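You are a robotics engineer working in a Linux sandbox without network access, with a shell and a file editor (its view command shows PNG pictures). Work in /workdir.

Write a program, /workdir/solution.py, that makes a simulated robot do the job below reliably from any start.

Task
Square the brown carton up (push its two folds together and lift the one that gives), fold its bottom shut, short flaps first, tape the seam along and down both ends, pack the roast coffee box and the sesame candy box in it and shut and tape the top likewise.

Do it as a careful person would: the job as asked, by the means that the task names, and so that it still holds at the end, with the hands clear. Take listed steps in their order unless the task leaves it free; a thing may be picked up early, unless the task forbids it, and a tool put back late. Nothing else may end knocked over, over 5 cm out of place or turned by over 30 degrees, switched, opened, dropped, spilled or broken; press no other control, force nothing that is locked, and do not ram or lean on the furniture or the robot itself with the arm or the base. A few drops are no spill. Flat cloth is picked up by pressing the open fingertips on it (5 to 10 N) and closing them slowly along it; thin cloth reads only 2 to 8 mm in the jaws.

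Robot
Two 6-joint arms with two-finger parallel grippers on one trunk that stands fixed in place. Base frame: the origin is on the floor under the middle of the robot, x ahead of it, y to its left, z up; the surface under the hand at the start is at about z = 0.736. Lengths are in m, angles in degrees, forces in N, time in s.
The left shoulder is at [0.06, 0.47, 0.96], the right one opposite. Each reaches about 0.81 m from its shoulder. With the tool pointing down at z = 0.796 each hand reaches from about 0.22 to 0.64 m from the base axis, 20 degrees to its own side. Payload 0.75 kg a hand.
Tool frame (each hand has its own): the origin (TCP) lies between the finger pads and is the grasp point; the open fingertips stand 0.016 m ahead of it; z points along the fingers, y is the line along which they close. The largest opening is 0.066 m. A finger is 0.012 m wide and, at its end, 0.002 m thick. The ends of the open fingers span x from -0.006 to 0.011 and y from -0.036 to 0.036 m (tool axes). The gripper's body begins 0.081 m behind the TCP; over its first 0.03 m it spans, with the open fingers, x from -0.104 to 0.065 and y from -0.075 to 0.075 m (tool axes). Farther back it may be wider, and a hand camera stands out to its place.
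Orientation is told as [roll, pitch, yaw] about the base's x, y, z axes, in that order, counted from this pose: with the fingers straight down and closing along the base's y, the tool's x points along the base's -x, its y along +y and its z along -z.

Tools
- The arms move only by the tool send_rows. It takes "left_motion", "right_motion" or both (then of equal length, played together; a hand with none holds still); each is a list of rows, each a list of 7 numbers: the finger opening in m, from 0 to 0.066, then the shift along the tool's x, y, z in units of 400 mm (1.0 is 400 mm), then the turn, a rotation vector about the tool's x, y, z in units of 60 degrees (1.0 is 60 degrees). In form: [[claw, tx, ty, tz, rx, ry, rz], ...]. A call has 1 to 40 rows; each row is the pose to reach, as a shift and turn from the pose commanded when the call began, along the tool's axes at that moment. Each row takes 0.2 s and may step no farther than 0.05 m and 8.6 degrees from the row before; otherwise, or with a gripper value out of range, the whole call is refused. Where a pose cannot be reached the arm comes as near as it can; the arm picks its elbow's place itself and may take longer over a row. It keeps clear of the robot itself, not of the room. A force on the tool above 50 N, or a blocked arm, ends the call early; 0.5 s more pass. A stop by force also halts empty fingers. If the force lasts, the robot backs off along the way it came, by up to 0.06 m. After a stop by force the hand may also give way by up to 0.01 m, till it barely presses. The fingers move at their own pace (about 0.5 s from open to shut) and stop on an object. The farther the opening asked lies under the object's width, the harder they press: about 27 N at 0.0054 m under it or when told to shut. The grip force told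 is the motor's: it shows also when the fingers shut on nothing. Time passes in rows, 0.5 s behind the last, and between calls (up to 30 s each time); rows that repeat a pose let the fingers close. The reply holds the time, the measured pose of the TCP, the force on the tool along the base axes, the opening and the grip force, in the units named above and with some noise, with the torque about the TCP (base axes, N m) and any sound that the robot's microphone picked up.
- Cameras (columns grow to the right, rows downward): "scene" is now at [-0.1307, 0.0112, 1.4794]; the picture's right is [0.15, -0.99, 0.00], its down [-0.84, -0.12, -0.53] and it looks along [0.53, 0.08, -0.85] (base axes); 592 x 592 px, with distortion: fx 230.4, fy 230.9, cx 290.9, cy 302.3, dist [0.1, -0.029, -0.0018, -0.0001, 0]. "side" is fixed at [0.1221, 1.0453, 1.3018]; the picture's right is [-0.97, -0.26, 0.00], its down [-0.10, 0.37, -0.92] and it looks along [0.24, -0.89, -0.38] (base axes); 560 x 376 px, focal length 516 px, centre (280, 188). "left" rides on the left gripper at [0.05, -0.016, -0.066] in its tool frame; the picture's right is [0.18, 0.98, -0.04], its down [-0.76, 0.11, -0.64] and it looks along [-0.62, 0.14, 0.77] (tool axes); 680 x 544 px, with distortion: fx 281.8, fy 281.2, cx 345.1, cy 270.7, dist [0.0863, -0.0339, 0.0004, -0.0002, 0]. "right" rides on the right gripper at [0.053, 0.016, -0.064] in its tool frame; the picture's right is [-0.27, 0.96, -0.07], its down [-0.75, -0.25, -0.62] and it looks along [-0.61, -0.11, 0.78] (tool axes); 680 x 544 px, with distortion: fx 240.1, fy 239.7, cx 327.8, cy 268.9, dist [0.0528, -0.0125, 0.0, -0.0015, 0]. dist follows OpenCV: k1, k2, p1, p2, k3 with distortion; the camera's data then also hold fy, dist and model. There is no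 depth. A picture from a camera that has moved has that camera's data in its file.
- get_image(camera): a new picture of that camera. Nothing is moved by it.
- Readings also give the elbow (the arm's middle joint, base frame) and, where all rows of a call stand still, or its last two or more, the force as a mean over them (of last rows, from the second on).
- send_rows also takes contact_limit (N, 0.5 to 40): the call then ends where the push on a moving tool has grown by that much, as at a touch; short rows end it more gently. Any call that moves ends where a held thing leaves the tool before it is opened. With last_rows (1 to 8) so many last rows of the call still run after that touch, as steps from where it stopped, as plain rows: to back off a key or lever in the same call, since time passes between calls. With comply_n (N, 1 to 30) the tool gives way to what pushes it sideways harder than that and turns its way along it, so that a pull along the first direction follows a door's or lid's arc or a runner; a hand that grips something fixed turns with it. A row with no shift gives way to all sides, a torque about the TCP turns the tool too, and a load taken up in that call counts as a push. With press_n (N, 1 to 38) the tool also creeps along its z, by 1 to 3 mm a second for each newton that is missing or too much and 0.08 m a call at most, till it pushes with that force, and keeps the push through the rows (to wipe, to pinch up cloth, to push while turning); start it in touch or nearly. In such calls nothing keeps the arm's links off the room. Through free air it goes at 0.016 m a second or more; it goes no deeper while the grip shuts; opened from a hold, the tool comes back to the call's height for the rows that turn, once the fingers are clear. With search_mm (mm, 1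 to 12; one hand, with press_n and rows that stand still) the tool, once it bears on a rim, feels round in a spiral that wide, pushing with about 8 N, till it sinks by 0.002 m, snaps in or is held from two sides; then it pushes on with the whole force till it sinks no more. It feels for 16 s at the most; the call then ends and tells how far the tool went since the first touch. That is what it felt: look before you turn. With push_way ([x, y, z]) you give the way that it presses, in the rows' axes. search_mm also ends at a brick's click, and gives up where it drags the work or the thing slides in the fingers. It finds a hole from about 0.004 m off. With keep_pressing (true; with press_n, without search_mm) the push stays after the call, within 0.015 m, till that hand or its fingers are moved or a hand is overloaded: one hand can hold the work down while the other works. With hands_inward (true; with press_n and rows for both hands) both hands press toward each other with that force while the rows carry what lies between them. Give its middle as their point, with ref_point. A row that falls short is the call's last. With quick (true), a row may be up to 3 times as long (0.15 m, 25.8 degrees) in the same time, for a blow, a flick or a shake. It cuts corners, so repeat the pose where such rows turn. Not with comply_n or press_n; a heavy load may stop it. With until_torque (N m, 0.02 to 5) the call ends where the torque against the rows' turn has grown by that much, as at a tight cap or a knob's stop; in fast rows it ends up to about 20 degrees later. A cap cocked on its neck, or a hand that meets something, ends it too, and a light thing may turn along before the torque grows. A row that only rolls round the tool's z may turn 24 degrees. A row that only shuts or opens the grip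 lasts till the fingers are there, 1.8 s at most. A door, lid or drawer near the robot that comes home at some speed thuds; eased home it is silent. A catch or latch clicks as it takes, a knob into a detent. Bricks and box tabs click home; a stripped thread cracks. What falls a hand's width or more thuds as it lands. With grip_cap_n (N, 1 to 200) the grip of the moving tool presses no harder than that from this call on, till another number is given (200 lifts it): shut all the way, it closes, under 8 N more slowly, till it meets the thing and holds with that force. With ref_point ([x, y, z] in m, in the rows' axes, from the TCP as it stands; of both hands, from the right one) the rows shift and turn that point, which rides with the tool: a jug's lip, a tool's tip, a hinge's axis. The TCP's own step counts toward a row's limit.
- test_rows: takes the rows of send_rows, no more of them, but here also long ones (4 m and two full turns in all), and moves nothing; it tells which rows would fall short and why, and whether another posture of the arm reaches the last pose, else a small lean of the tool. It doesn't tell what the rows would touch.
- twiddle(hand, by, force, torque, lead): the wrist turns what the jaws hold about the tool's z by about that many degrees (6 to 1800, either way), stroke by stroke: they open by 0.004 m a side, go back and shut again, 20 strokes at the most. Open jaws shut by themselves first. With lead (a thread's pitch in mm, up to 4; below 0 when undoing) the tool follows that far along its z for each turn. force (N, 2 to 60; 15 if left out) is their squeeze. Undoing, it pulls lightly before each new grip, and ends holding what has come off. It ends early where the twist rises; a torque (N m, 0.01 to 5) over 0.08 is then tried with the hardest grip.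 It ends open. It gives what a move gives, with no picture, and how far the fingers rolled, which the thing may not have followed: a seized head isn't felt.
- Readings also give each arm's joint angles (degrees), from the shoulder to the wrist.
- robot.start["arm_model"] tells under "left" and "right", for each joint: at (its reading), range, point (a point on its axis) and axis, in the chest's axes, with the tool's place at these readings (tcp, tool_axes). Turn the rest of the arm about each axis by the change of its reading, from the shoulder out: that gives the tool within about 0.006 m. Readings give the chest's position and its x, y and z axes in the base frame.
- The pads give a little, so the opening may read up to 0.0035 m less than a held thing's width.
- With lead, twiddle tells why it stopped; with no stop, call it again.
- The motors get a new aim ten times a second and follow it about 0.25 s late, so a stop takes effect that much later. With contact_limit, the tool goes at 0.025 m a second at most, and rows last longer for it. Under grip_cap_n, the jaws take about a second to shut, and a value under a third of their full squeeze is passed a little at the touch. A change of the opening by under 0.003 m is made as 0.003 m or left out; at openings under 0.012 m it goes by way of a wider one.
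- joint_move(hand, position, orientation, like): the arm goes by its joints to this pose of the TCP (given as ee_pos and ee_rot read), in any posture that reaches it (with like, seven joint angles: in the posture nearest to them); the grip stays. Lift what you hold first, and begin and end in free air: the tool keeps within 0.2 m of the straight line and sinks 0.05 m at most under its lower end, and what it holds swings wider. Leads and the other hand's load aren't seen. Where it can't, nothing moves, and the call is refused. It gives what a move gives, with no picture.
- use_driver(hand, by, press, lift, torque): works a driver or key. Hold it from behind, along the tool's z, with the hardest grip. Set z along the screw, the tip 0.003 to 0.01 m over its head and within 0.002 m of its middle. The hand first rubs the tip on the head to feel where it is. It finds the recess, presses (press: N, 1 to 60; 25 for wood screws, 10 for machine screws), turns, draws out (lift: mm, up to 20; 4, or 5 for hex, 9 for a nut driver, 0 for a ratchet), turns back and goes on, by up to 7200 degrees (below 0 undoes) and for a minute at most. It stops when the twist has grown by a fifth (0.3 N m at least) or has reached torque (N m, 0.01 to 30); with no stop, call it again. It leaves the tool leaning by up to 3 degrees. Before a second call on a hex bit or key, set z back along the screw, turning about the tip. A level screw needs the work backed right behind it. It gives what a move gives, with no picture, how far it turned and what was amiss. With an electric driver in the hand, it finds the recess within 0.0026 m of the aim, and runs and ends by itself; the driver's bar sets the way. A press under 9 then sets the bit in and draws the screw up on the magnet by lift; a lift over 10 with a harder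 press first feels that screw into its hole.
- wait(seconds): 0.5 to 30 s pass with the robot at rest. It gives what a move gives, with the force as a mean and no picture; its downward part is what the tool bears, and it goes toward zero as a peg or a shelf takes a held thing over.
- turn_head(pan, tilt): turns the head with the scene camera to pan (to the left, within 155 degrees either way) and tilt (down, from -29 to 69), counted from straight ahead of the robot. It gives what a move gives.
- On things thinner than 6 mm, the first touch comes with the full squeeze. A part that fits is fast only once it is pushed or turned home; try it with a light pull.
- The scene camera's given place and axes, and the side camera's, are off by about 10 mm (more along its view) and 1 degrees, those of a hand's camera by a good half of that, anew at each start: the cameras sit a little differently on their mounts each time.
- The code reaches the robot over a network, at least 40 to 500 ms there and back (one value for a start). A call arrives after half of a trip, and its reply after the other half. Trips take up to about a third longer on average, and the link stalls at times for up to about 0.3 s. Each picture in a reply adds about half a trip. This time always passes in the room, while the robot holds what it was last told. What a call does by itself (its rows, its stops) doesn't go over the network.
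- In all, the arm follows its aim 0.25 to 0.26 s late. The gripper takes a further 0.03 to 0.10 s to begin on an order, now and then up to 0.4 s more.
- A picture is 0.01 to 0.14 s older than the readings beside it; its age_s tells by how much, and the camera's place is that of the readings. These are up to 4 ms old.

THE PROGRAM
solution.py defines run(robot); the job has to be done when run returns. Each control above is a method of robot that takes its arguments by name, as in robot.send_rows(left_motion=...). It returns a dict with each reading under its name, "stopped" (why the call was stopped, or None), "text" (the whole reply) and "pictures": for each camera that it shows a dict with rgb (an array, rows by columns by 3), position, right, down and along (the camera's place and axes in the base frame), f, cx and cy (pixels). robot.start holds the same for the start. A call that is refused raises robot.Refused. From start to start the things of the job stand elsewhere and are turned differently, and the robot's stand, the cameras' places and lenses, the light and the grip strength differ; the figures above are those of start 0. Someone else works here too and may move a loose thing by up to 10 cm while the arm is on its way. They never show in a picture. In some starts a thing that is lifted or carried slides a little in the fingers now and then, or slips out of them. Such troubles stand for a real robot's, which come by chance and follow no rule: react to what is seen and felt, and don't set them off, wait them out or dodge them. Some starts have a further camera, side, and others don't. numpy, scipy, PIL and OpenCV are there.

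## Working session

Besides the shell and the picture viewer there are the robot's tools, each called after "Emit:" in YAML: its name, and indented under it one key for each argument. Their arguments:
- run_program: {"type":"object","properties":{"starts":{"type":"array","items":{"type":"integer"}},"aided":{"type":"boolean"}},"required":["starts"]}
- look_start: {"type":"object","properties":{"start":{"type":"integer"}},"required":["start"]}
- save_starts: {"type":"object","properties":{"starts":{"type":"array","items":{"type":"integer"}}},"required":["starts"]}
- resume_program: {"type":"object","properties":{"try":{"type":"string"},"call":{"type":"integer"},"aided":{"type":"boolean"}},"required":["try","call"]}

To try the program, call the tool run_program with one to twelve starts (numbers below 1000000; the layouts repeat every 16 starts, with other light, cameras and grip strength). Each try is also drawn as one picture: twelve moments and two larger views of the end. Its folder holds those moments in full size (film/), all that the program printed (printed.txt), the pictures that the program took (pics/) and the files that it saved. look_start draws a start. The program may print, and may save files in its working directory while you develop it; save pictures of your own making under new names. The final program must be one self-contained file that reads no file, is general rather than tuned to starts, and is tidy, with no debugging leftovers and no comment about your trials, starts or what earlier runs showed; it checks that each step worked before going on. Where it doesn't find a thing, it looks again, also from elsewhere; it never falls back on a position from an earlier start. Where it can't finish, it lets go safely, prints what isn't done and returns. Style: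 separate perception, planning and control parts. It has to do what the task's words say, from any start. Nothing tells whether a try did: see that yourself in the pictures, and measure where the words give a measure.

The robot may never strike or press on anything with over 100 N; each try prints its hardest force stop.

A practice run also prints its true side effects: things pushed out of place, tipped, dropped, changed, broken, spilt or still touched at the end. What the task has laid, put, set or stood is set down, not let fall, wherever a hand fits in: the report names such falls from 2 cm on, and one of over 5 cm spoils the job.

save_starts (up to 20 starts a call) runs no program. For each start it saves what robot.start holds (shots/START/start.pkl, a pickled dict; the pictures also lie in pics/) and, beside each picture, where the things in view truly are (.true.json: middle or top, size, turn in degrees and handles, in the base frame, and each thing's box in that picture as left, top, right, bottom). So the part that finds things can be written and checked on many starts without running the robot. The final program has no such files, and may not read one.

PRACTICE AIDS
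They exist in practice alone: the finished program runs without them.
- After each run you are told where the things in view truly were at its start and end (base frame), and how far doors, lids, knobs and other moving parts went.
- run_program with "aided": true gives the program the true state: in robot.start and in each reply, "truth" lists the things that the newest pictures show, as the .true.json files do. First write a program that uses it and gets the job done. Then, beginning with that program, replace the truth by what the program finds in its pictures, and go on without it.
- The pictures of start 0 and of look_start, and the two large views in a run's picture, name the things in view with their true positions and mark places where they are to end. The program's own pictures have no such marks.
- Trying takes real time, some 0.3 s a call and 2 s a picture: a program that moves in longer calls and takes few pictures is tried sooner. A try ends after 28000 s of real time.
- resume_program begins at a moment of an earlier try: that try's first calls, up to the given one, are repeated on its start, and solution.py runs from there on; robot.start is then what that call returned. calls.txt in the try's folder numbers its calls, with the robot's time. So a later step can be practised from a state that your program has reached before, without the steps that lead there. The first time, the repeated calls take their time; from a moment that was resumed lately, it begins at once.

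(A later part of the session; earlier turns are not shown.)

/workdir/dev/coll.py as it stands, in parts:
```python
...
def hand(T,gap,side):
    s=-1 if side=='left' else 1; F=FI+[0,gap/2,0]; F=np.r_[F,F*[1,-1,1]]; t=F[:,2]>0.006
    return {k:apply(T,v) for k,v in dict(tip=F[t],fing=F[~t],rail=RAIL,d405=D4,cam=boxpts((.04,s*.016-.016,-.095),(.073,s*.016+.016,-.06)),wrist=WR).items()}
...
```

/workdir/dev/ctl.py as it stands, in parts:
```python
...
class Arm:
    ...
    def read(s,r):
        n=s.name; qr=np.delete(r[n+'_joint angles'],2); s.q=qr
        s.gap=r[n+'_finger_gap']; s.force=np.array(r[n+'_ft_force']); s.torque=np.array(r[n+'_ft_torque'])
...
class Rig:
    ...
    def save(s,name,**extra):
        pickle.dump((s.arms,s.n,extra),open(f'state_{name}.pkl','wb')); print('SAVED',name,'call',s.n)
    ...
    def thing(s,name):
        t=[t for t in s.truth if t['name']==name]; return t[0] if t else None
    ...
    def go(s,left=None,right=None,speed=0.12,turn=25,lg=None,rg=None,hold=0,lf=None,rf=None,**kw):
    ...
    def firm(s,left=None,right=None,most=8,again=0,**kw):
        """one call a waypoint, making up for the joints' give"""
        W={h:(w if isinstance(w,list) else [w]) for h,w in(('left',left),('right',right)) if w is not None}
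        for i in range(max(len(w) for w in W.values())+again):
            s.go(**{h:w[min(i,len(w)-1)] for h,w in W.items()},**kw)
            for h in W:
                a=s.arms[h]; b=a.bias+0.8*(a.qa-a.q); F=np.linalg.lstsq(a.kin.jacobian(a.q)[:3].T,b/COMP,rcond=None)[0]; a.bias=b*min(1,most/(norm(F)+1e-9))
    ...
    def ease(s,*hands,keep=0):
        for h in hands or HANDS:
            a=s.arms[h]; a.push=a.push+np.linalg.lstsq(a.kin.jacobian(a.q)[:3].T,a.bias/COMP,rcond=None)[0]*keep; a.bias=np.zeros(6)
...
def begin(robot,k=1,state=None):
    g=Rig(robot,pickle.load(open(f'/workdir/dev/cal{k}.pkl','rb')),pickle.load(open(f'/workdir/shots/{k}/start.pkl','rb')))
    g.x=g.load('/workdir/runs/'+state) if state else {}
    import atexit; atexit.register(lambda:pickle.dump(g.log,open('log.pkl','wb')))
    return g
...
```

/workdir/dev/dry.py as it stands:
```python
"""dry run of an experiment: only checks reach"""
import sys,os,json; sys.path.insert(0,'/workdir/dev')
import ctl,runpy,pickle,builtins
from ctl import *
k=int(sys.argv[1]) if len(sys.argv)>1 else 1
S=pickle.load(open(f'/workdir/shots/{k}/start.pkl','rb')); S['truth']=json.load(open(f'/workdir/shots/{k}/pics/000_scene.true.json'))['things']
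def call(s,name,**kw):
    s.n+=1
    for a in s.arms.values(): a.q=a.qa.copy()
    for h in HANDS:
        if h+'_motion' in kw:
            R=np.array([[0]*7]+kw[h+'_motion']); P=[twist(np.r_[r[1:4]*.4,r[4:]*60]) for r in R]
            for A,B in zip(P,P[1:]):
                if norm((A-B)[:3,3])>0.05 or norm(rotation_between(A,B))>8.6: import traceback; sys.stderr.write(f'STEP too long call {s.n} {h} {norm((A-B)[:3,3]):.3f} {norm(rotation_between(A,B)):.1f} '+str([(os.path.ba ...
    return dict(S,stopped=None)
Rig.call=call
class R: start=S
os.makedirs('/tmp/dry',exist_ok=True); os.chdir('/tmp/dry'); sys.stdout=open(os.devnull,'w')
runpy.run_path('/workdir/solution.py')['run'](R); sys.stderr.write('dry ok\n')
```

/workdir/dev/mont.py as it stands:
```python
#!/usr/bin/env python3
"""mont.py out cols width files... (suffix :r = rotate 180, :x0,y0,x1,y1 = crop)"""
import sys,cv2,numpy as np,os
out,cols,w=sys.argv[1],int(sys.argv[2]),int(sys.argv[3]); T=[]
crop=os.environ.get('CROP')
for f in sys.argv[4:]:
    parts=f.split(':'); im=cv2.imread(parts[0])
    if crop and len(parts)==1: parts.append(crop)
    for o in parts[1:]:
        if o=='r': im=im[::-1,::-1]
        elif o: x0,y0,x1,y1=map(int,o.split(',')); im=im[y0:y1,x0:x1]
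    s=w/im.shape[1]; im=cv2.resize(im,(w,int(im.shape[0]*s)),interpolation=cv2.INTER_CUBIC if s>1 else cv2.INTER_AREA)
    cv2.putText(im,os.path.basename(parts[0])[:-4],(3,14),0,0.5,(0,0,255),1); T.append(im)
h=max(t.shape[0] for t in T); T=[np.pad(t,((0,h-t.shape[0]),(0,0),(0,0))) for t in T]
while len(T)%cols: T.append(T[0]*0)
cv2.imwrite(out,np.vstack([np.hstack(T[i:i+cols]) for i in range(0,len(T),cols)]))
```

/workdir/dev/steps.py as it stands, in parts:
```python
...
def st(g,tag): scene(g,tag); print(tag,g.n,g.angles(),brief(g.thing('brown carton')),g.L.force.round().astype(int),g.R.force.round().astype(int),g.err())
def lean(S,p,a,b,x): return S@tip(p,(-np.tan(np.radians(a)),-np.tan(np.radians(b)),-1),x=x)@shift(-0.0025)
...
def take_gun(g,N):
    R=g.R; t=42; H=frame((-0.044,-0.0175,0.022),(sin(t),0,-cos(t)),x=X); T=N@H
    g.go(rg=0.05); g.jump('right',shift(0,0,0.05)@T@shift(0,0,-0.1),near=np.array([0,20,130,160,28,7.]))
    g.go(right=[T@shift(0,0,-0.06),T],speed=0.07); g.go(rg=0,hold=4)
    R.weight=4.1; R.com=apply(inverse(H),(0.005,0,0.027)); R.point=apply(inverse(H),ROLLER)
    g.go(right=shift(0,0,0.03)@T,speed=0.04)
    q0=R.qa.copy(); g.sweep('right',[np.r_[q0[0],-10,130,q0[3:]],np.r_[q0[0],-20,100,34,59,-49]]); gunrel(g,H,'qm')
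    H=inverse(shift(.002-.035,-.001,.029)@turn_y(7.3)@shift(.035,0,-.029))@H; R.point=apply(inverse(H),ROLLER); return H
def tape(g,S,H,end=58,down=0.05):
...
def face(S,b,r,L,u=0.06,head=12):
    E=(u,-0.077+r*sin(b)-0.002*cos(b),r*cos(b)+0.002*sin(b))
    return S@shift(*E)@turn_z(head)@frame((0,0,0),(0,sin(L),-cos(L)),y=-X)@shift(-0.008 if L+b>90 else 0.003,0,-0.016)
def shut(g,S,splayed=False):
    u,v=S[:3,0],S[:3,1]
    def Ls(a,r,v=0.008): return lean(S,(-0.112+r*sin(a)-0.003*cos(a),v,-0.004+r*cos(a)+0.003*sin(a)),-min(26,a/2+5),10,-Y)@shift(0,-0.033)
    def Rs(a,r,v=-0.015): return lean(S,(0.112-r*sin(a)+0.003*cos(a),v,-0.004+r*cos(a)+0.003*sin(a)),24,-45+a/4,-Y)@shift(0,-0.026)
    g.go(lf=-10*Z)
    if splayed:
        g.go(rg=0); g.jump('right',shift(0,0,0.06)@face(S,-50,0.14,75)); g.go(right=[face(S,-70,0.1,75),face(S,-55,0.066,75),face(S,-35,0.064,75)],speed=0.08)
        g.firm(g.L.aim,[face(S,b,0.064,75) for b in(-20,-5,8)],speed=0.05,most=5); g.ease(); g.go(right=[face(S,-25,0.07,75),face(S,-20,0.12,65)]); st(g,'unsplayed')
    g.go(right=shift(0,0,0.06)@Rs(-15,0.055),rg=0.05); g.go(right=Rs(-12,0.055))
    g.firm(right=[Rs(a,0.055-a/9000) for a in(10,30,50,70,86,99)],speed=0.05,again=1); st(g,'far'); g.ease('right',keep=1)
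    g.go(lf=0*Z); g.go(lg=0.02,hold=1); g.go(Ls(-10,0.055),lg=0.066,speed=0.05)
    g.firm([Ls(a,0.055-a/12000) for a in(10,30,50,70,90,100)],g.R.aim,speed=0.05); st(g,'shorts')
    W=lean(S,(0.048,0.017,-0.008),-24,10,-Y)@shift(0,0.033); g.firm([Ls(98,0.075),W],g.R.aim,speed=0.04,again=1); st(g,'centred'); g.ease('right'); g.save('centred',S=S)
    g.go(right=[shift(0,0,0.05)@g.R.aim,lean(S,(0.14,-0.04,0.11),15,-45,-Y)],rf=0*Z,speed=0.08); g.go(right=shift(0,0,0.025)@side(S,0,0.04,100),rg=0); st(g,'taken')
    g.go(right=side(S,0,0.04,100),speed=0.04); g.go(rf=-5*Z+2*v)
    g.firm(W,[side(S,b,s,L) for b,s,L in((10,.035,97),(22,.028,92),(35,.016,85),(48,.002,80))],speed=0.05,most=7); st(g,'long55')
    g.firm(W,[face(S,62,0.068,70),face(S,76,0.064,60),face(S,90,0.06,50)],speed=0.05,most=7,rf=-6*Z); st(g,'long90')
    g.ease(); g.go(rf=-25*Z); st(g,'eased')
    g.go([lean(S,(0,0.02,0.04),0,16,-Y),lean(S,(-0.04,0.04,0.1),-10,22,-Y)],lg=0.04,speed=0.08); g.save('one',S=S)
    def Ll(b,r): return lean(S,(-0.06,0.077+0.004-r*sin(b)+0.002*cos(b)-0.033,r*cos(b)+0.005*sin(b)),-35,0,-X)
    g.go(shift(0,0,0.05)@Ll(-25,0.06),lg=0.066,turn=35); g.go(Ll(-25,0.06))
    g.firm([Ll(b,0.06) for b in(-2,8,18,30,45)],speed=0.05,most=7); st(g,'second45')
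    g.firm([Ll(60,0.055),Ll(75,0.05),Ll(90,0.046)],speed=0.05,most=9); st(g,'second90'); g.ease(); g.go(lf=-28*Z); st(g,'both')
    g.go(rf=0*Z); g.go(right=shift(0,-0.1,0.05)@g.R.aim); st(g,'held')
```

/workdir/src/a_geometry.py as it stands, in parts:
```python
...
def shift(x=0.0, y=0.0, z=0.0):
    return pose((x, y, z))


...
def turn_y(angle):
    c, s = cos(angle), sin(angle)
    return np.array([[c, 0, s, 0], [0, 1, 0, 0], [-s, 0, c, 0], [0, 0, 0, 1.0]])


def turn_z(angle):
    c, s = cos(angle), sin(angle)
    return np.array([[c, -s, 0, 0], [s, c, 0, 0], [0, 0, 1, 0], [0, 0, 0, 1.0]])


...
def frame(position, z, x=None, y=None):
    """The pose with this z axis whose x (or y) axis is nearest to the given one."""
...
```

View /tmp/m.png

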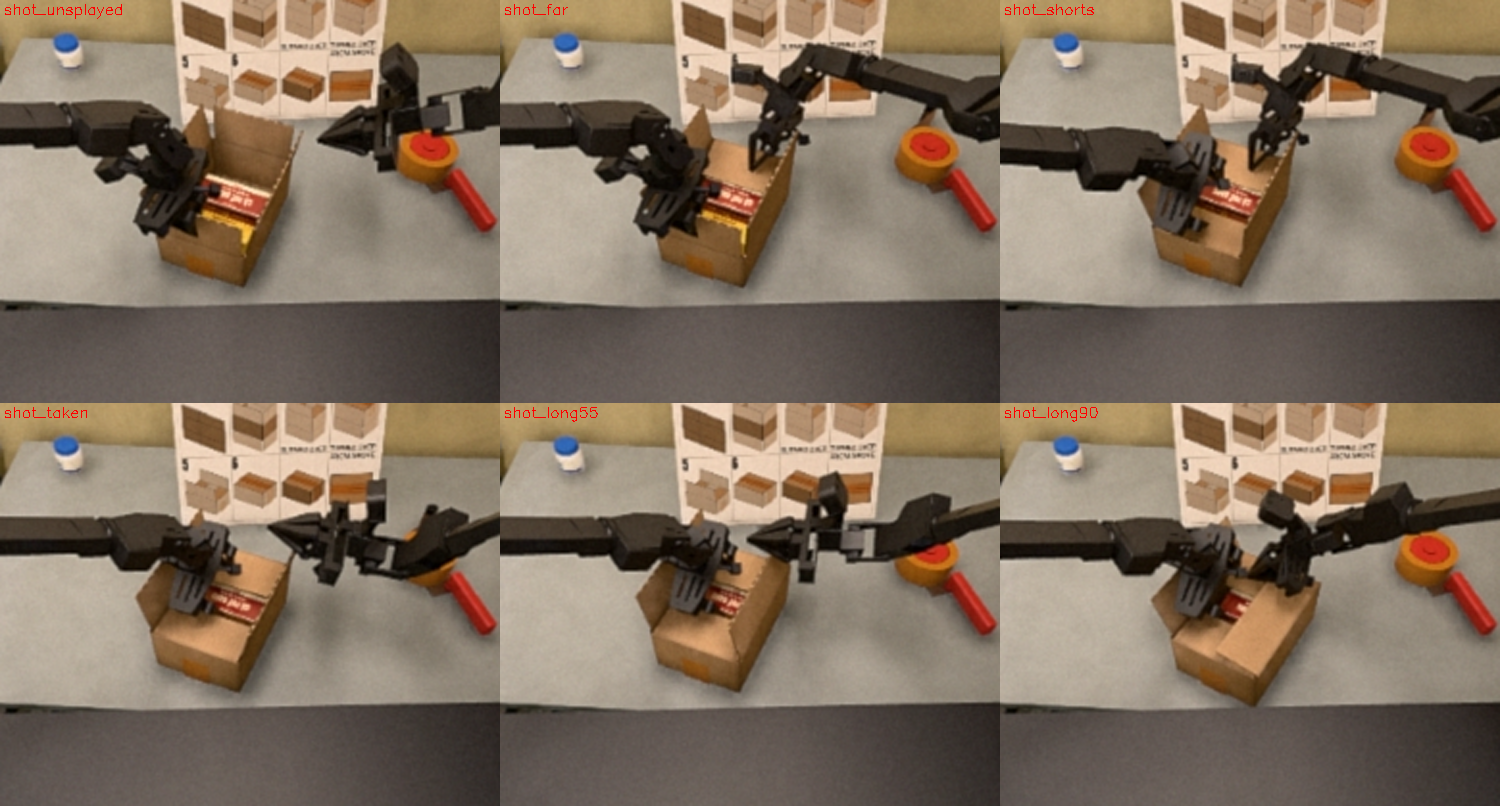

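```bash
cd /workdir
python3 - <<'E'
s=open('/workdir/dev/steps.py').read()
a=s.index("    g.go(right=[shift(0,0,0.05)@g.R.aim,lean(S,(0.14,-0.04,0.11)"); b=s.index("    g.ease(); g.go(rf=-25*Z)")
s=s[:a]+'''    shut2(g,S)
def shut2(g,S):
    u,v=S[:3,0],S[:3,1]; W=g.L.aim
    g.go(right=[shift(0,0,0.05)@g.R.aim,lean(S,(0.14,-0.04,0.11),15,-45,-Y)],rf=0*Z,speed=0.08); g.go(right=[face(S,-25,0.11,75),face(S,-25,0.07,85)],rg=0); st(g,'taken')
    g.firm(W,[face(S,b,r,L) for b,r,L in((0,.068,86),(12,.065,78),(25,.063,66))],speed=0.05,most=7); st(g,'long25')
    g.firm(W,[face(S,b,r,L) for b,r,L in((38,.062,56),(50,.061,50))],speed=0.05,most=7); st(g,'long50')
    g.firm(W,[face(S,63,0.06,50),face(S,76,0.059,50),face(S,90,0.058,50)],speed=0.05,most=7,rf=-4*Z); st(g,'long90')
'''+s[b:]
open('/workdir/dev/steps.py','w').write(s)
E
cat > solution.py <<'E'
import sys; sys.path.insert(0,'/workdir/dev')
from steps import *
def run(robot):
    g=begin(robot,1,'050_start1/state_centred.pkl'); S=shift(-0.002,0.004,0)@g.x['S']@turn_z(-1)
    shut2(g,S); g.save('held',S=S)
    H=take_gun(g,shift(0.491,-0.409,zt)@turn_z(13)); g.save('gun',S=S,H=H)
    tape(g,S,H); g.save('cut',S=S,H=H)
E
python3 dev/dry.py | tail -5
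```

```text
dry ok
```

Emit:
resume_program:
  try: "runs/050_start1"
  call: 313
  aided: true

```text
start 1: the program crashed; ended at 545 s after 60 calls; force stops 0; side effects: gift carton back top is still touched; parcel gun is still touched; picture: runs/051_start1/film.png
truly, at the start (base frame, m): brown carton middle [0.355, -0.009, 0.745], turned -109.0 degrees; roast coffee box middle [0.574, 0.076, 0.774], turned 138.0 degrees; brown carton inside top [0.313, 0.005, 0.821], turned -109.0 degrees; sesame candy box middle [0.395, 0.201, 0.764], turned 95.0 degrees; brown carton back wall middle [0.307, -0.152, 0.754], turned to 178.0 degrees (shut 90.0, open 0.0); brown carton back top flap middle [0.392, -0.18, 0.754], turned to 0.0 degrees (shut 90.0, open 0.0); brown carton back bottom flap middle [0.223, -0.123, 0.754], turned to 0.0 degrees (shut 90.0, open 0.0); brown carton front top flap middle [0.439, -0.038, 0.745], turned to 0.0 degrees (shut 90.0, open 0.0); brown carton left wall middle [0.366, 0.024, 0.751], turned to 2.0 degrees (shut 90.0, open 0.0); brown carton front bottom flap middle [0.271, 0.019, 0.745], turned to 0.0 degrees (shut 90.0, open 0.0); brown carton left top flap middle [0.447, -0.003, 0.751], turned to 0.0 degrees (shut 90.0, open 0.0); brown carton left bottom flap middle [0.286, 0.051, 0.751], turned to 0.0 degrees (shut 90.0, open 0.0); red tape gun middle [0.488, -0.407, 0.772], turned 14.0 degrees
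truly, at the end (base frame, m): brown carton middle [0.358, -0.015, 0.795], turned 153.0 degrees; roast coffee box middle [0.417, 0.042, 0.787], turned 67.0 degrees; brown carton inside top [0.395, 0.057, 0.757], turned 153.0 degrees; sesame candy box middle [0.369, 0.066, 0.776], turned 67.0 degrees; brown carton back top flap middle [0.421, 0.12, 0.897], turned to -5.3 degrees (shut 90.0, open 0.0); red tape gun middle [0.426, -0.014, 0.977], turned -60.0 degrees; brown carton right top flap middle [0.319, 0.086, 0.866], turned to 63.2 degrees (shut 90.0, open 0.0); brown carton back wall middle [0.423, 0.124, 0.808], turned to 92.2 degrees (shut 90.0, open 0.0); brown carton right wall middle [0.291, 0.105, 0.802], turned to 87.8 degrees (shut 90.0, open 0.0); brown carton front top flap middle [0.358, -0.016, 0.883], turned to 10.0 degrees (shut 90.0, open 0.0); brown carton left top flap middle [0.454, 0.016, 0.846], turned to 93.1 degrees (shut 90.0, open 0.0); brown carton back bottom flap middle [0.408, 0.094, 0.755], turned to 90.0 degrees (shut 90.0, open 0.0); brown carton right bottom flap middle [0.328, 0.093, 0.755], turned to 89.7 degrees (shut 90.0, open 0.0); brown carton front bottom flap middle [0.378, 0.023, 0.748], turned to 90.0 degrees (shut 90.0, open 0.0); brown carton left wall middle [0.49, 0.004, 0.802], turned to 87.8 degrees (shut 90.0, open 0.0); brown carton left bottom flap middle [0.458, 0.023, 0.755], turned to 89.7 degrees (shut 90.0, open 0.0)
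truly, parts that move: brown carton back wall turns from 90 (shut) to 0 (open) degrees: 178 at the start, 92.2 to 178 on the way, 92.2 at the end; brown carton back top flap turns from 90 (shut) to 0 (open) degrees: 0 at the start, -10.3 to 10.6 on the way, -5.3 at the end; brown carton back bottom flap turns from 90 (shut) to 0 (open) degrees: 0 at the start, 0 to 90.2 on the way, 90 at the end; brown carton front top flap turns from 90 (shut) to 0 (open) degrees: 0 at the start, -42.8 to 90.6 on the way, 10 at the end; brown carton left wall turns from 90 (shut) to 0 (open) degrees: 2 at the start, 2 to 87.8 on the way, 87.8 at the end; brown carton front bottom flap turns from 90 (shut) to 0 (open) degrees: 0 at the start, 0 to 90.2 on the way, 90 at the end; brown carton left top flap turns from 90 (shut) to 0 (open) degrees: 0 at the start, -1.1 to 104.7 on the way, 93.1 at the end; brown carton left bottom flap turns from 90 (shut) to 0 (open) degrees: 0 at the start, 0 to 89.8 on the way, 89.7 at the end
90 ftf=90 lbf=90 ltf=90 lw=88 rbf=90 rtf=90 rw=88 ([0.359, -0.087, 0.795], 168.0, 90) [-3 10  4] [-1  0 17] le[1 1 1] re[2 2 2]
second90 342 bbf=90 btf=4 bw=92 fbf=90 ftf=90 lbf=90 ltf=90 lw=88 rbf=90 rtf=90 rw=88 ([0.363, -0.099, 0.795], 172.0, 90) [-3  6 19] [-1  0 18] le[-2 -2  8] re[2 2 2]
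both 344 bbf=90 btf=4 bw=92 fbf=90 ftf=90 lbf=90 ltf=90 lw=88 rbf=90 rtf=90 rw=88 ([0.363, -0.099, 0.795], 172.0, 90) [-4  4 39] [-1 -2 19] le[-1 -1  8] re[2 2 2]
held 347 bbf=90 btf=4 bw=92 fbf=90 ftf=50 lbf=90 ltf=89 lw=88 rbf=90 rtf=85 rw=88 ([0.363, -0.099, 0.795], 172.0, 90) [-5  4 39] [ 6  2 -3] le[-1 -1  8] re[ 2 -1  1]
SAVED held call 347
qm 355 gun dev centre [ 3. -2. -4.] handle [ 4. -2.  8.] tilt 101 F [ 1.1  1.1 -7.9] T [ 0.19  0.04 -0.09] gap 21.9 dq [ 0.1  0.4 -0.6  0.2  0.4 -0.1]
SAVED gun call 355
  ! 358 {'heard': 'rip'}
edge 366 bbf=90 btf=4 bw=92 fbf=90 ftf=50 lbf=90 ltf=89 lw=88 rbf=90 rtf=85 rw=88 ([0.345, -0.108, 0.795], 166.0, 90) [-3  2 34] [9 6 5] le[-2 -2  8] re[1 0 1]
  ! 368 {'heard': 'snap'}
lifted 371 bbf=90 btf=1 bw=92 fbf=90 ftf=50 lbf=90 ltf=98 lw=88 rbf=90 rtf=85 rw=88 ([0.345, -0.108, 0.795], 166.0, 90) [ 0  0 -4] [ 6  7 -1] le[-1 -3  2] re[ -6   2 -24]
Traceback (most recent call last):
  File "solution.py", line 7, in run
    tape(g,S,H); g.save('cut',S=S,H=H)
    ~~~~^^^^^^^
  File "/workdir/dev/steps.py", line 116, in tape
    g.go(S@shift(0,0.13,0.02)@inverse(S)@g.L.aim,lg=0); g.jump('left',A(0.05)@shift(0,0,-0.03)); g.go([A(0.02),A(0.003)],speed=0.06); g.go(lf=-25*Z)
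                                                        ~~~~~~^^^^^^^^^^^^^^^^^^^^^^^^^^^^^^^^^
  File "/workdir/dev/ctl.py", line 54, in jump
    return s.call('joint_move',hand=h,position=C[:3,3].tolist(),orientation=told_angles(C).tolist(),like=np.insert(qc,2,0).tolist())
           ~~~~~~^^^^^^^^^^^^^^^^^^^^^^^^^^^^^^^^^^^^^^^^^^^^^^^^^^^^^^^^^^^^^^^^^^^^^^^^^^^^^^^^^^^^^^^^^^^^^^^^^^^^^^^^^^^^^^^^^^^
  File "/workdir/dev/ctl.py", line 39, in call
    r=getattr(s.robot,name)(**kw); s.n+=1; s.truth=r.get('truth')
Refused: it found no way there; nothing moved
```

```bash
cd /workdir && head -9 runs/051_start1/printed.txt | cut -c1-220 | sed 's/bbf=90 //; s/fbf=90 //; s/lbf=90 //; s/rbf=90 //' && CROP=190,170,450,380 python3 dev/mont.py /tmp/m.png 3 500 runs/051_start1/shot_{long25,long50,long90,eased,second45,second90}.png
```

```text
taken 316 btf=-10 bw=92 ftf=-9 ltf=98 lw=88 rtf=96 rw=88 ([0.347, -0.062, 0.795], 154.0, 90) [-3  2  4] [-4 -2  2] le[ 1 -2  2] re[0 1 0]
long25 320 btf=-10 bw=92 ftf=21 ltf=97 lw=88 rtf=94 rw=88 ([0.353, -0.061, 0.795], 156.0, 90) [2 0 5] [-1 -3 -4] le[5 0 2] re[-1  3  2]
long50 323 btf=-10 bw=92 ftf=46 ltf=98 lw=88 rtf=94 rw=88 ([0.353, -0.06, 0.795], 156.0, 90) [0 2 4] [-6 -6  5] le[6 0 2] re[1 1 3]
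long90 327 btf=-10 bw=92 ftf=90 ltf=98 lw=88 rtf=94 rw=88 ([0.354, -0.061, 0.795], 157.0, 90) [ 2 -1  4] [-2 -3 10] le[6 1 2] re[1 1 2]
eased 329 btf=-10 bw=92 ftf=91 ltf=98 lw=88 rtf=94 rw=88 ([0.354, -0.061, 0.795], 157.0, 90) [3 0 3] [-1 -2 20] le[6 1 2] re[2 3 2]
SAVED one call 330
second45 338 btf=10 bw=92 ftf=90 ltf=90 lw=88 rtf=90 rw=88 ([0.359, -0.087, 0.795], 168.0, 90) [-3 10  4] [-1  0 17] le[1 1 1] re[2 2 2]
second90 342 btf=4 bw=92 ftf=90 ltf=90 lw=88 rtf=90 rw=88 ([0.363, -0.099, 0.795], 172.0, 90) [-3  6 19] [-1  0 18] le[-2 -2  8] re[2 2 2]
both 344 btf=4 bw=92 ftf=90 ltf=90 lw=88 rtf=90 rw=88 ([0.363, -0.099, 0.795], 172.0, 90) [-4  4 39] [-1 -2 19] le[-1 -1  8] re[2 2 2]
```

View /tmp/m.png

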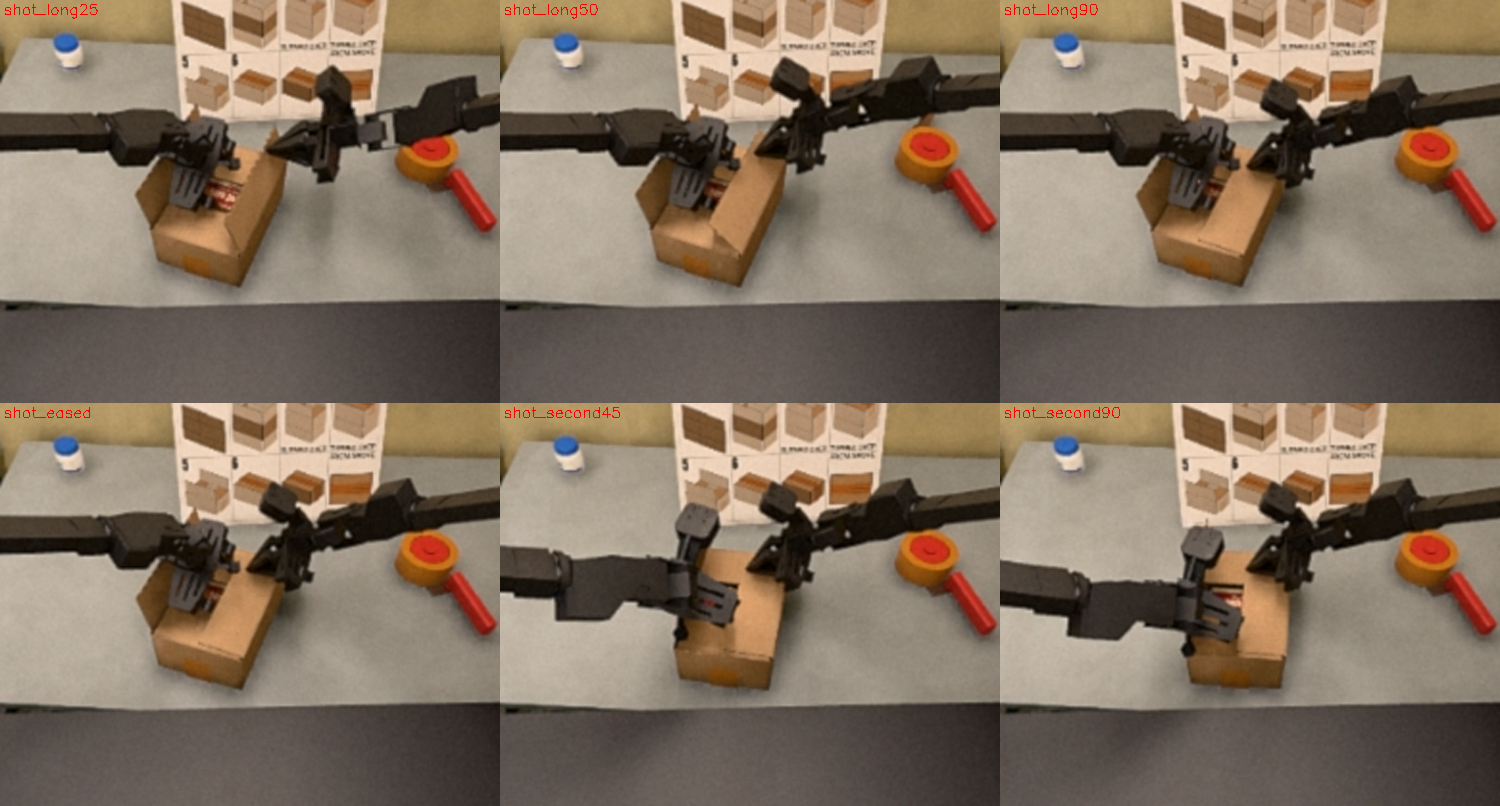

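```bash
cd /workdir
python3 - <<'E'
s=open('/workdir/dev/steps.py').read()
a=s.index("def shut2")
s=s[:a]+'''def cage(S,b,r,d,u=0.015,head=9):
    E=(u,-0.077+r*sin(b)-0.002*cos(b),r*cos(b)+0.002*sin(b))
    return S@shift(*E)@frame((0,0,0),(0,cos(d),-sin(d)),x=-X)@turn_y(head)@shift(-0.001,-0.034,-0.016)
def shut2(g,S):
    u,v=S[:3,0],S[:3,1]; W=lean(S,(0.048,0.017,-0.008),-24,16,-Y)@shift(0,0.033)
    g.go(right=[shift(0,0,0.05)@g.R.aim,lean(S,(0.14,-0.04,0.11),15,-45,-Y)],rf=0*Z,speed=0.08); g.go(W,[shift(0,0,0.08)@cage(S,-50,0.1,35,u=0.08),cage(S,-40,0.085,12)],rg=0.066,turn=35); st(g,'taken')
    g.firm(W,[cage(S,*w) for w in((-15,.068,6),(0,.067,8),(12,.065,19),(25,.063,32))],speed=0.05,most=7); st(g,'long25')
    g.firm(W,[cage(S,*w) for w in((38,.061,42),(50,.058,48))],speed=0.05,most=7); st(g,'long50')
    g.firm(W,[cage(S,*w) for w in((63,.052,48),(76,.046,46),(90,.043,44))],speed=0.05,most=7,rf=-5*Z); st(g,'long90')
    g.ease(); g.go(rf=-26*Z); g.go(right=[cage(S,90,0.033,33),cage(S,90,0.024,24)],speed=0.04); st(g,'eased')
    g.go([lean(S,(0,0.02,0.04),0,16,-Y),lean(S,(-0.02,0.04,0.11),-10,22,-Y)],lg=0.04,speed=0.08); g.save('one',S=S)
    def Ll(b,r,u=0): return lean(S,(u,0.077+0.004-r*sin(b)+0.002*cos(b)-0.033,r*cos(b)+0.005*sin(b)),-35,0,-X)
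    g.go(shift(0,0,0.05)@Ll(-25,0.06),lg=0.066,turn=35); g.go(Ll(-25,0.064))
    g.firm([Ll(b,0.064) for b in(-2,8,18,30,45)],speed=0.05,most=7); st(g,'second45')
    g.firm([Ll(60,0.058),Ll(75,0.05),Ll(90,0.046)],speed=0.05,most=9); st(g,'second90'); g.ease(); g.go(lf=-14*Z); g.go(Ll(90,0.046,-0.06),speed=0.04); g.go(lf=-28*Z); st(g,'both')
    g.go(rf=0*Z); g.go(right=shift(0,-0.1,0.05)@g.R.aim); st(g,'held')
    assert g.thing('brown carton back top flap')['now']>80 or g.thing('brown carton back bottom flap')['now']>80
'''
open('/workdir/dev/steps.py','w').write(s)
E
sed -i "s/^    assert g.thing.*$//" dev/steps.py
cat > solution.py <<'E'
import sys; sys.path.insert(0,'/workdir/dev')
from steps import *
def run(robot):
    g=begin(robot,1,'050_start1/state_centred.pkl'); S=shift(-0.002,0.004,0)@g.x['S']@turn_z(-1)
    shut2(g,S); g.save('held',S=S)
    if g.thing('brown carton back top flap')['now']<80: return
    H=take_gun(g,shift(0.491,-0.409,zt)@turn_z(13)); g.save('gun',S=S,H=H)
    tape(g,S,H); g.save('cut',S=S,H=H)
E
python3 dev/dry.py | tail -5
```

```text
dry ok
```

Emit:
resume_program:
  try: "runs/050_start1"
  call: 313
  aided: true

```text
start 1: the program ran to its end; ended at 583 s after 80 calls; force stops 0; side effects: gift carton back top is still touched; parcel gun is still touched; picture: runs/052_start1/film.png
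truly, at the start (base frame, m): brown carton middle [0.355, -0.009, 0.745], turned -109.0 degrees; roast coffee box middle [0.574, 0.076, 0.774], turned 138.0 degrees; brown carton inside top [0.313, 0.005, 0.821], turned -109.0 degrees; sesame candy box middle [0.395, 0.201, 0.764], turned 95.0 degrees; brown carton back wall middle [0.307, -0.152, 0.754], turned to 178.0 degrees (shut 90.0, open 0.0); brown carton back top flap middle [0.392, -0.18, 0.754], turned to 0.0 degrees (shut 90.0, open 0.0); brown carton back bottom flap middle [0.223, -0.123, 0.754], turned to 0.0 degrees (shut 90.0, open 0.0); brown carton front top flap middle [0.439, -0.038, 0.745], turned to 0.0 degrees (shut 90.0, open 0.0); brown carton left wall middle [0.366, 0.024, 0.751], turned to 2.0 degrees (shut 90.0, open 0.0); brown carton front bottom flap middle [0.271, 0.019, 0.745], turned to 0.0 degrees (shut 90.0, open 0.0); brown carton left top flap middle [0.447, -0.003, 0.751], turned to 0.0 degrees (shut 90.0, open 0.0); brown carton left bottom flap middle [0.286, 0.051, 0.751], turned to 0.0 degrees (shut 90.0, open 0.0); red tape gun middle [0.488, -0.407, 0.772], turned 14.0 degrees
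truly, at the end (base frame, m): brown carton middle [0.345, -0.059, 0.795], turned 154.0 degrees; roast coffee box middle [0.398, -0.002, 0.78], turned 66.0 degrees; sesame candy box middle [0.349, 0.023, 0.77], turned 65.0 degrees; brown carton back top flap middle [0.39, 0.047, 0.846], turned to 90.3 degrees (shut 90.0, open 0.0); brown carton back wall middle [0.407, 0.081, 0.795], turned to 92.2 degrees (shut 90.0, open 0.0); red tape gun middle [0.182, -0.148, 1.066], turned -26.0 degrees; brown carton right top flap middle [0.31, 0.044, 0.842], turned to 90.0 degrees (shut 90.0, open 0.0); brown carton front top flap middle [0.362, -0.025, 0.846], turned to 90.3 degrees (shut 90.0, open 0.0); brown carton left top flap middle [0.442, -0.022, 0.842], turned to 90.0 degrees (shut 90.0, open 0.0); brown carton right wall middle [0.275, 0.059, 0.795], turned to 87.8 degrees (shut 90.0, open 0.0); brown carton right bottom flap middle [0.31, 0.044, 0.748], turned to 89.7 degrees (shut 90.0, open 0.0); brown carton left wall middle [0.477, -0.037, 0.795], turned to 87.8 degrees (shut 90.0, open 0.0); brown carton front bottom flap middle [0.362, -0.025, 0.745], turned to 90.0 degrees (shut 90.0, open 0.0); carton leaflet middle [0.757, -0.111, 0.876], turned -88.0 degrees
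truly, parts that move: brown carton back wall turns from 90 (shut) to 0 (open) degrees: 178 at the start, 92.2 to 178 on the way, 92.2 at the end; brown carton back top flap turns from 90 (shut) to 0 (open) degrees: 0 at the start, -10.9 to 90.3 on the way, 90.3 at the end; brown carton back bottom flap turns from 90 (shut) to 0 (open) degrees: 0 at the start, 0 to 0 on the way, 0 at the end; brown carton front top flap turns from 90 (shut) to 0 (open) degrees: 0 at the start, -8.7 to 90.4 on the way, 90.3 at the end; brown carton left wall turns from 90 (shut) to 0 (open) degrees: 2 at the start, 2 to 87.8 on the way, 87.8 at the end; brown carton front bottom flap turns from 90 (shut) to 0 (open) degrees: 0 at the start, 0 to 90 on the way, 90 at the end; brown carton left top flap turns from 90 (shut) to 0 (open) degrees: 0 at the start, 0 to 104 on the way, 90 at the end; brown carton left bottom flap turns from 90 (shut) to 0 (open) degrees: 0 at the start, 0 to 89.7 on the way, 89.7 at the end
f=90 ltf=94 lw=88 rbf=90 rtf=94 rw=88 ([0.345, -0.06, 0.795], 154.0, 90) [ 4 -7  2] [2 0 2] le[ 1 -2  6] re[-1 -1  1]
long25 321 btf=-11 bw=92 fbf=90 ftf=22 ltf=94 lw=88 rbf=90 rtf=94 rw=88 ([0.347, -0.058, 0.795], 154.0, 90) [ 1 -2  7] [-2 -3 -4] le[ 2 -1  7] re[0 1 1]
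long50 324 btf=-11 bw=92 fbf=90 ftf=48 ltf=94 lw=88 rbf=90 rtf=94 rw=88 ([0.347, -0.058, 0.795], 154.0, 90) [ 2 -3  4] [-5 -6  5] le[ 2 -1  6] re[1 2 3]
long90 328 btf=-11 bw=92 fbf=90 ftf=90 ltf=94 lw=88 rbf=90 rtf=94 rw=88 ([0.347, -0.058, 0.795], 154.0, 90) [ 3 -2  2] [2 4 8] le[ 2 -1  6] re[-1  2  2]
eased 331 btf=-11 bw=92 fbf=90 ftf=90 ltf=94 lw=88 rbf=90 rtf=94 rw=88 ([0.347, -0.058, 0.795], 154.0, 90) [ 3 -3  4] [ 5  9 19] le[ 2 -1  6] re[-3  3  2]
SAVED one call 332
second45 340 btf=46 bw=92 fbf=90 ftf=90 ltf=90 lw=88 rbf=90 rtf=90 rw=88 ([0.346, -0.06, 0.795], 154.0, 90) [ 0 10  5] [ 2  4 21] le[ 1 -1  4] re[-3  1  1]
second90 344 btf=90 bw=92 fbf=90 ftf=90 ltf=90 lw=88 rbf=90 rtf=90 rw=88 ([0.346, -0.06, 0.795], 154.0, 90) [-2 -1 10] [ 3  6 19] le[-11  -8   4] re[-3  1  1]
both 348 btf=90 bw=92 fbf=90 ftf=90 ltf=90 lw=88 rbf=90 rtf=90 rw=88 ([0.346, -0.06, 0.795], 154.0, 90) [ 6 -5 14] [ 3  6 20] le[6 4 3] re[-3  1  1]
held 351 btf=90 bw=92 fbf=90 ftf=90 ltf=90 lw=88 rbf=90 rtf=90 rw=88 ([0.346, -0.06, 0.795], 154.0, 90) [ 5 -5 16] [ 4  2 -5] le[6 4 4] re[0 0 2]
SAVED held call 351
qm 359 gun dev centre [ 2. -2. -4.] handle [ 4. -1.  8.] tilt 101 F [ 0.4  0.4 -7.6] T [ 0.18  0.05 -0.08] gap 21.9 dq [ 0.2  0.2 -0.4  0.3  0.2 -0.2]
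SAVED gun call 359
  ! 362 {'heard': 'rip'}
  ! 363 {'heard': 'snap, rip'}
  ! 370 {'heard': 'rip'}
edge 371 btf=90 bw=92 fbf=90 ftf=90 ltf=90 lw=88 rbf=90 rtf=90 rw=88 ([0.345, -0.059, 0.795], 154.0, 90) [ 7 -4 16] [8 6 5] le[5 4 3] re[1 0 4]
  ! 372 {'heard': 'rip'}
  ! 373 {'heard': 'rip'}
lifted 376 btf=90 bw=92 fbf=90 ftf=90 ltf=90 lw=88 rbf=90 rtf=90 rw=88 ([0.345, -0.059, 0.795], 154.0, 90) [ 0  0 -3] [6 4 7] le[ 0 -2  2] re[ 6 -2  4]
  ! 381 {'heard': 'rip, rip, rip'}
  ! 382 {'heard': 'rip, rip'}
  ! 383 {'heard': 'rip'}
  ! 386 {'heard': 'rip'}
  ! 387 {'heard': 'rip'}
  ! 388 {'heard': 'snap, rip'}
down 389 btf=90 bw=92 fbf=90 ftf=90 ltf=90 lw=88 rbf=90 rtf=90 rw=88 ([0.345, -0.059, 0.795], 154.0, 90) [-1  2 25] [-5  4 -2] le[ 0 -2  5] re[-1  1 -4]
  ! 390 {'heard': 'snap'}
away 393 btf=90 bw=92 fbf=90 ftf=90 ltf=90 lw=88 rbf=90 rtf=90 rw=88 ([0.345, -0.059, 0.795], 154.0, 90) [-1  3 25] [ 0  5 -2] le[ 0 -2  5] re[ 1  1 -1]
SAVED cut call 393
```

```bash
cd /workdir && ls runs/052_start1/film; CROP=190,170,450,380 python3 dev/mont.py /tmp/m.png 3 520 runs/052_start1/shot_{second90,held,edge,lifted,down,away}.png; cat dev/roller.py; cat dev/dry.py
```

```text
00_462s.png
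01_462s.png
02_474s.png
03_476s.png
04_483s.png
05_496s.png
06_504s.png
07_508s.png
08_542s.png
09_550s.png
10_583s.png
11_583s.png
import sys; sys.path.insert(0,'/workdir/dev')
from steps import *
arms,n,x=pickle.load(open(sys.argv[1],'rb')); I=inverse(x['S']); H=x['H']
for n,h,qc,qa,q,way,F,T in pickle.load(open('log.pkl','rb')):
    if h=='right':
        a=arms[h]; G=I@a.true(q)@inverse(H); print(n,(apply(I@a.true(qa)@inverse(H),ROLLER)*1e3).round(),(apply(G,ROLLER)*1e3).round(),'phi',atan2(G[0,0],-G[2,0]).round(),'side',atan2(G[1,0],-G[2,0]).round(),'F',(I[:3,:3]@F).round(),'T',(I[:3,:3]@T).round(2),'dq',(q-qc).round(1))
"""dry run of an experiment: only checks reach"""
import sys,os,json; sys.path.insert(0,'/workdir/dev')
import ctl,runpy,pickle,builtins
from ctl import *
k=int(sys.argv[1]) if len(sys.argv)>1 else 1
S=pickle.load(open(f'/workdir/shots/{k}/start.pkl','rb')); S['truth']=json.load(open(f'/workdir/shots/{k}/pics/000_scene.true.json'))['things']
def call(s,name,**kw):
    s.n+=1
    for a in s.arms.values(): a.q=a.qa.copy()
    for h in HANDS:
        if h+'_motion' in kw:
            R=np.array([[0]*7]+kw[h+'_motion']); P=[twist(np.r_[r[1:4]*.4,r[4:]*60]) for r in R]
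            for A,B in zip(P,P[1:]):
                if norm((A-B)[:3,3])>0.05 or norm(rotation_between(A,B))>8.6: import traceback; sys.stderr.write(f'STEP too long call {s.n} {h} {norm((A-B)[:3,3]):.3f} {norm(rotation_between(A,B)):.1f} '+str([(os.path.basename(f.filename),f.lineno) for f in traceback.extract_stack()[1:-3]])+'\n')
    return dict(S,stopped=None)
Rig.call=call
class R: start=S
os.makedirs('/tmp/dry',exist_ok=True); os.chdir('/tmp/dry'); sys.stdout=open(os.devnull,'w')
runpy.run_path('/workdir/solution.py')['run'](R); sys.stderr.write('dry ok\n')
```

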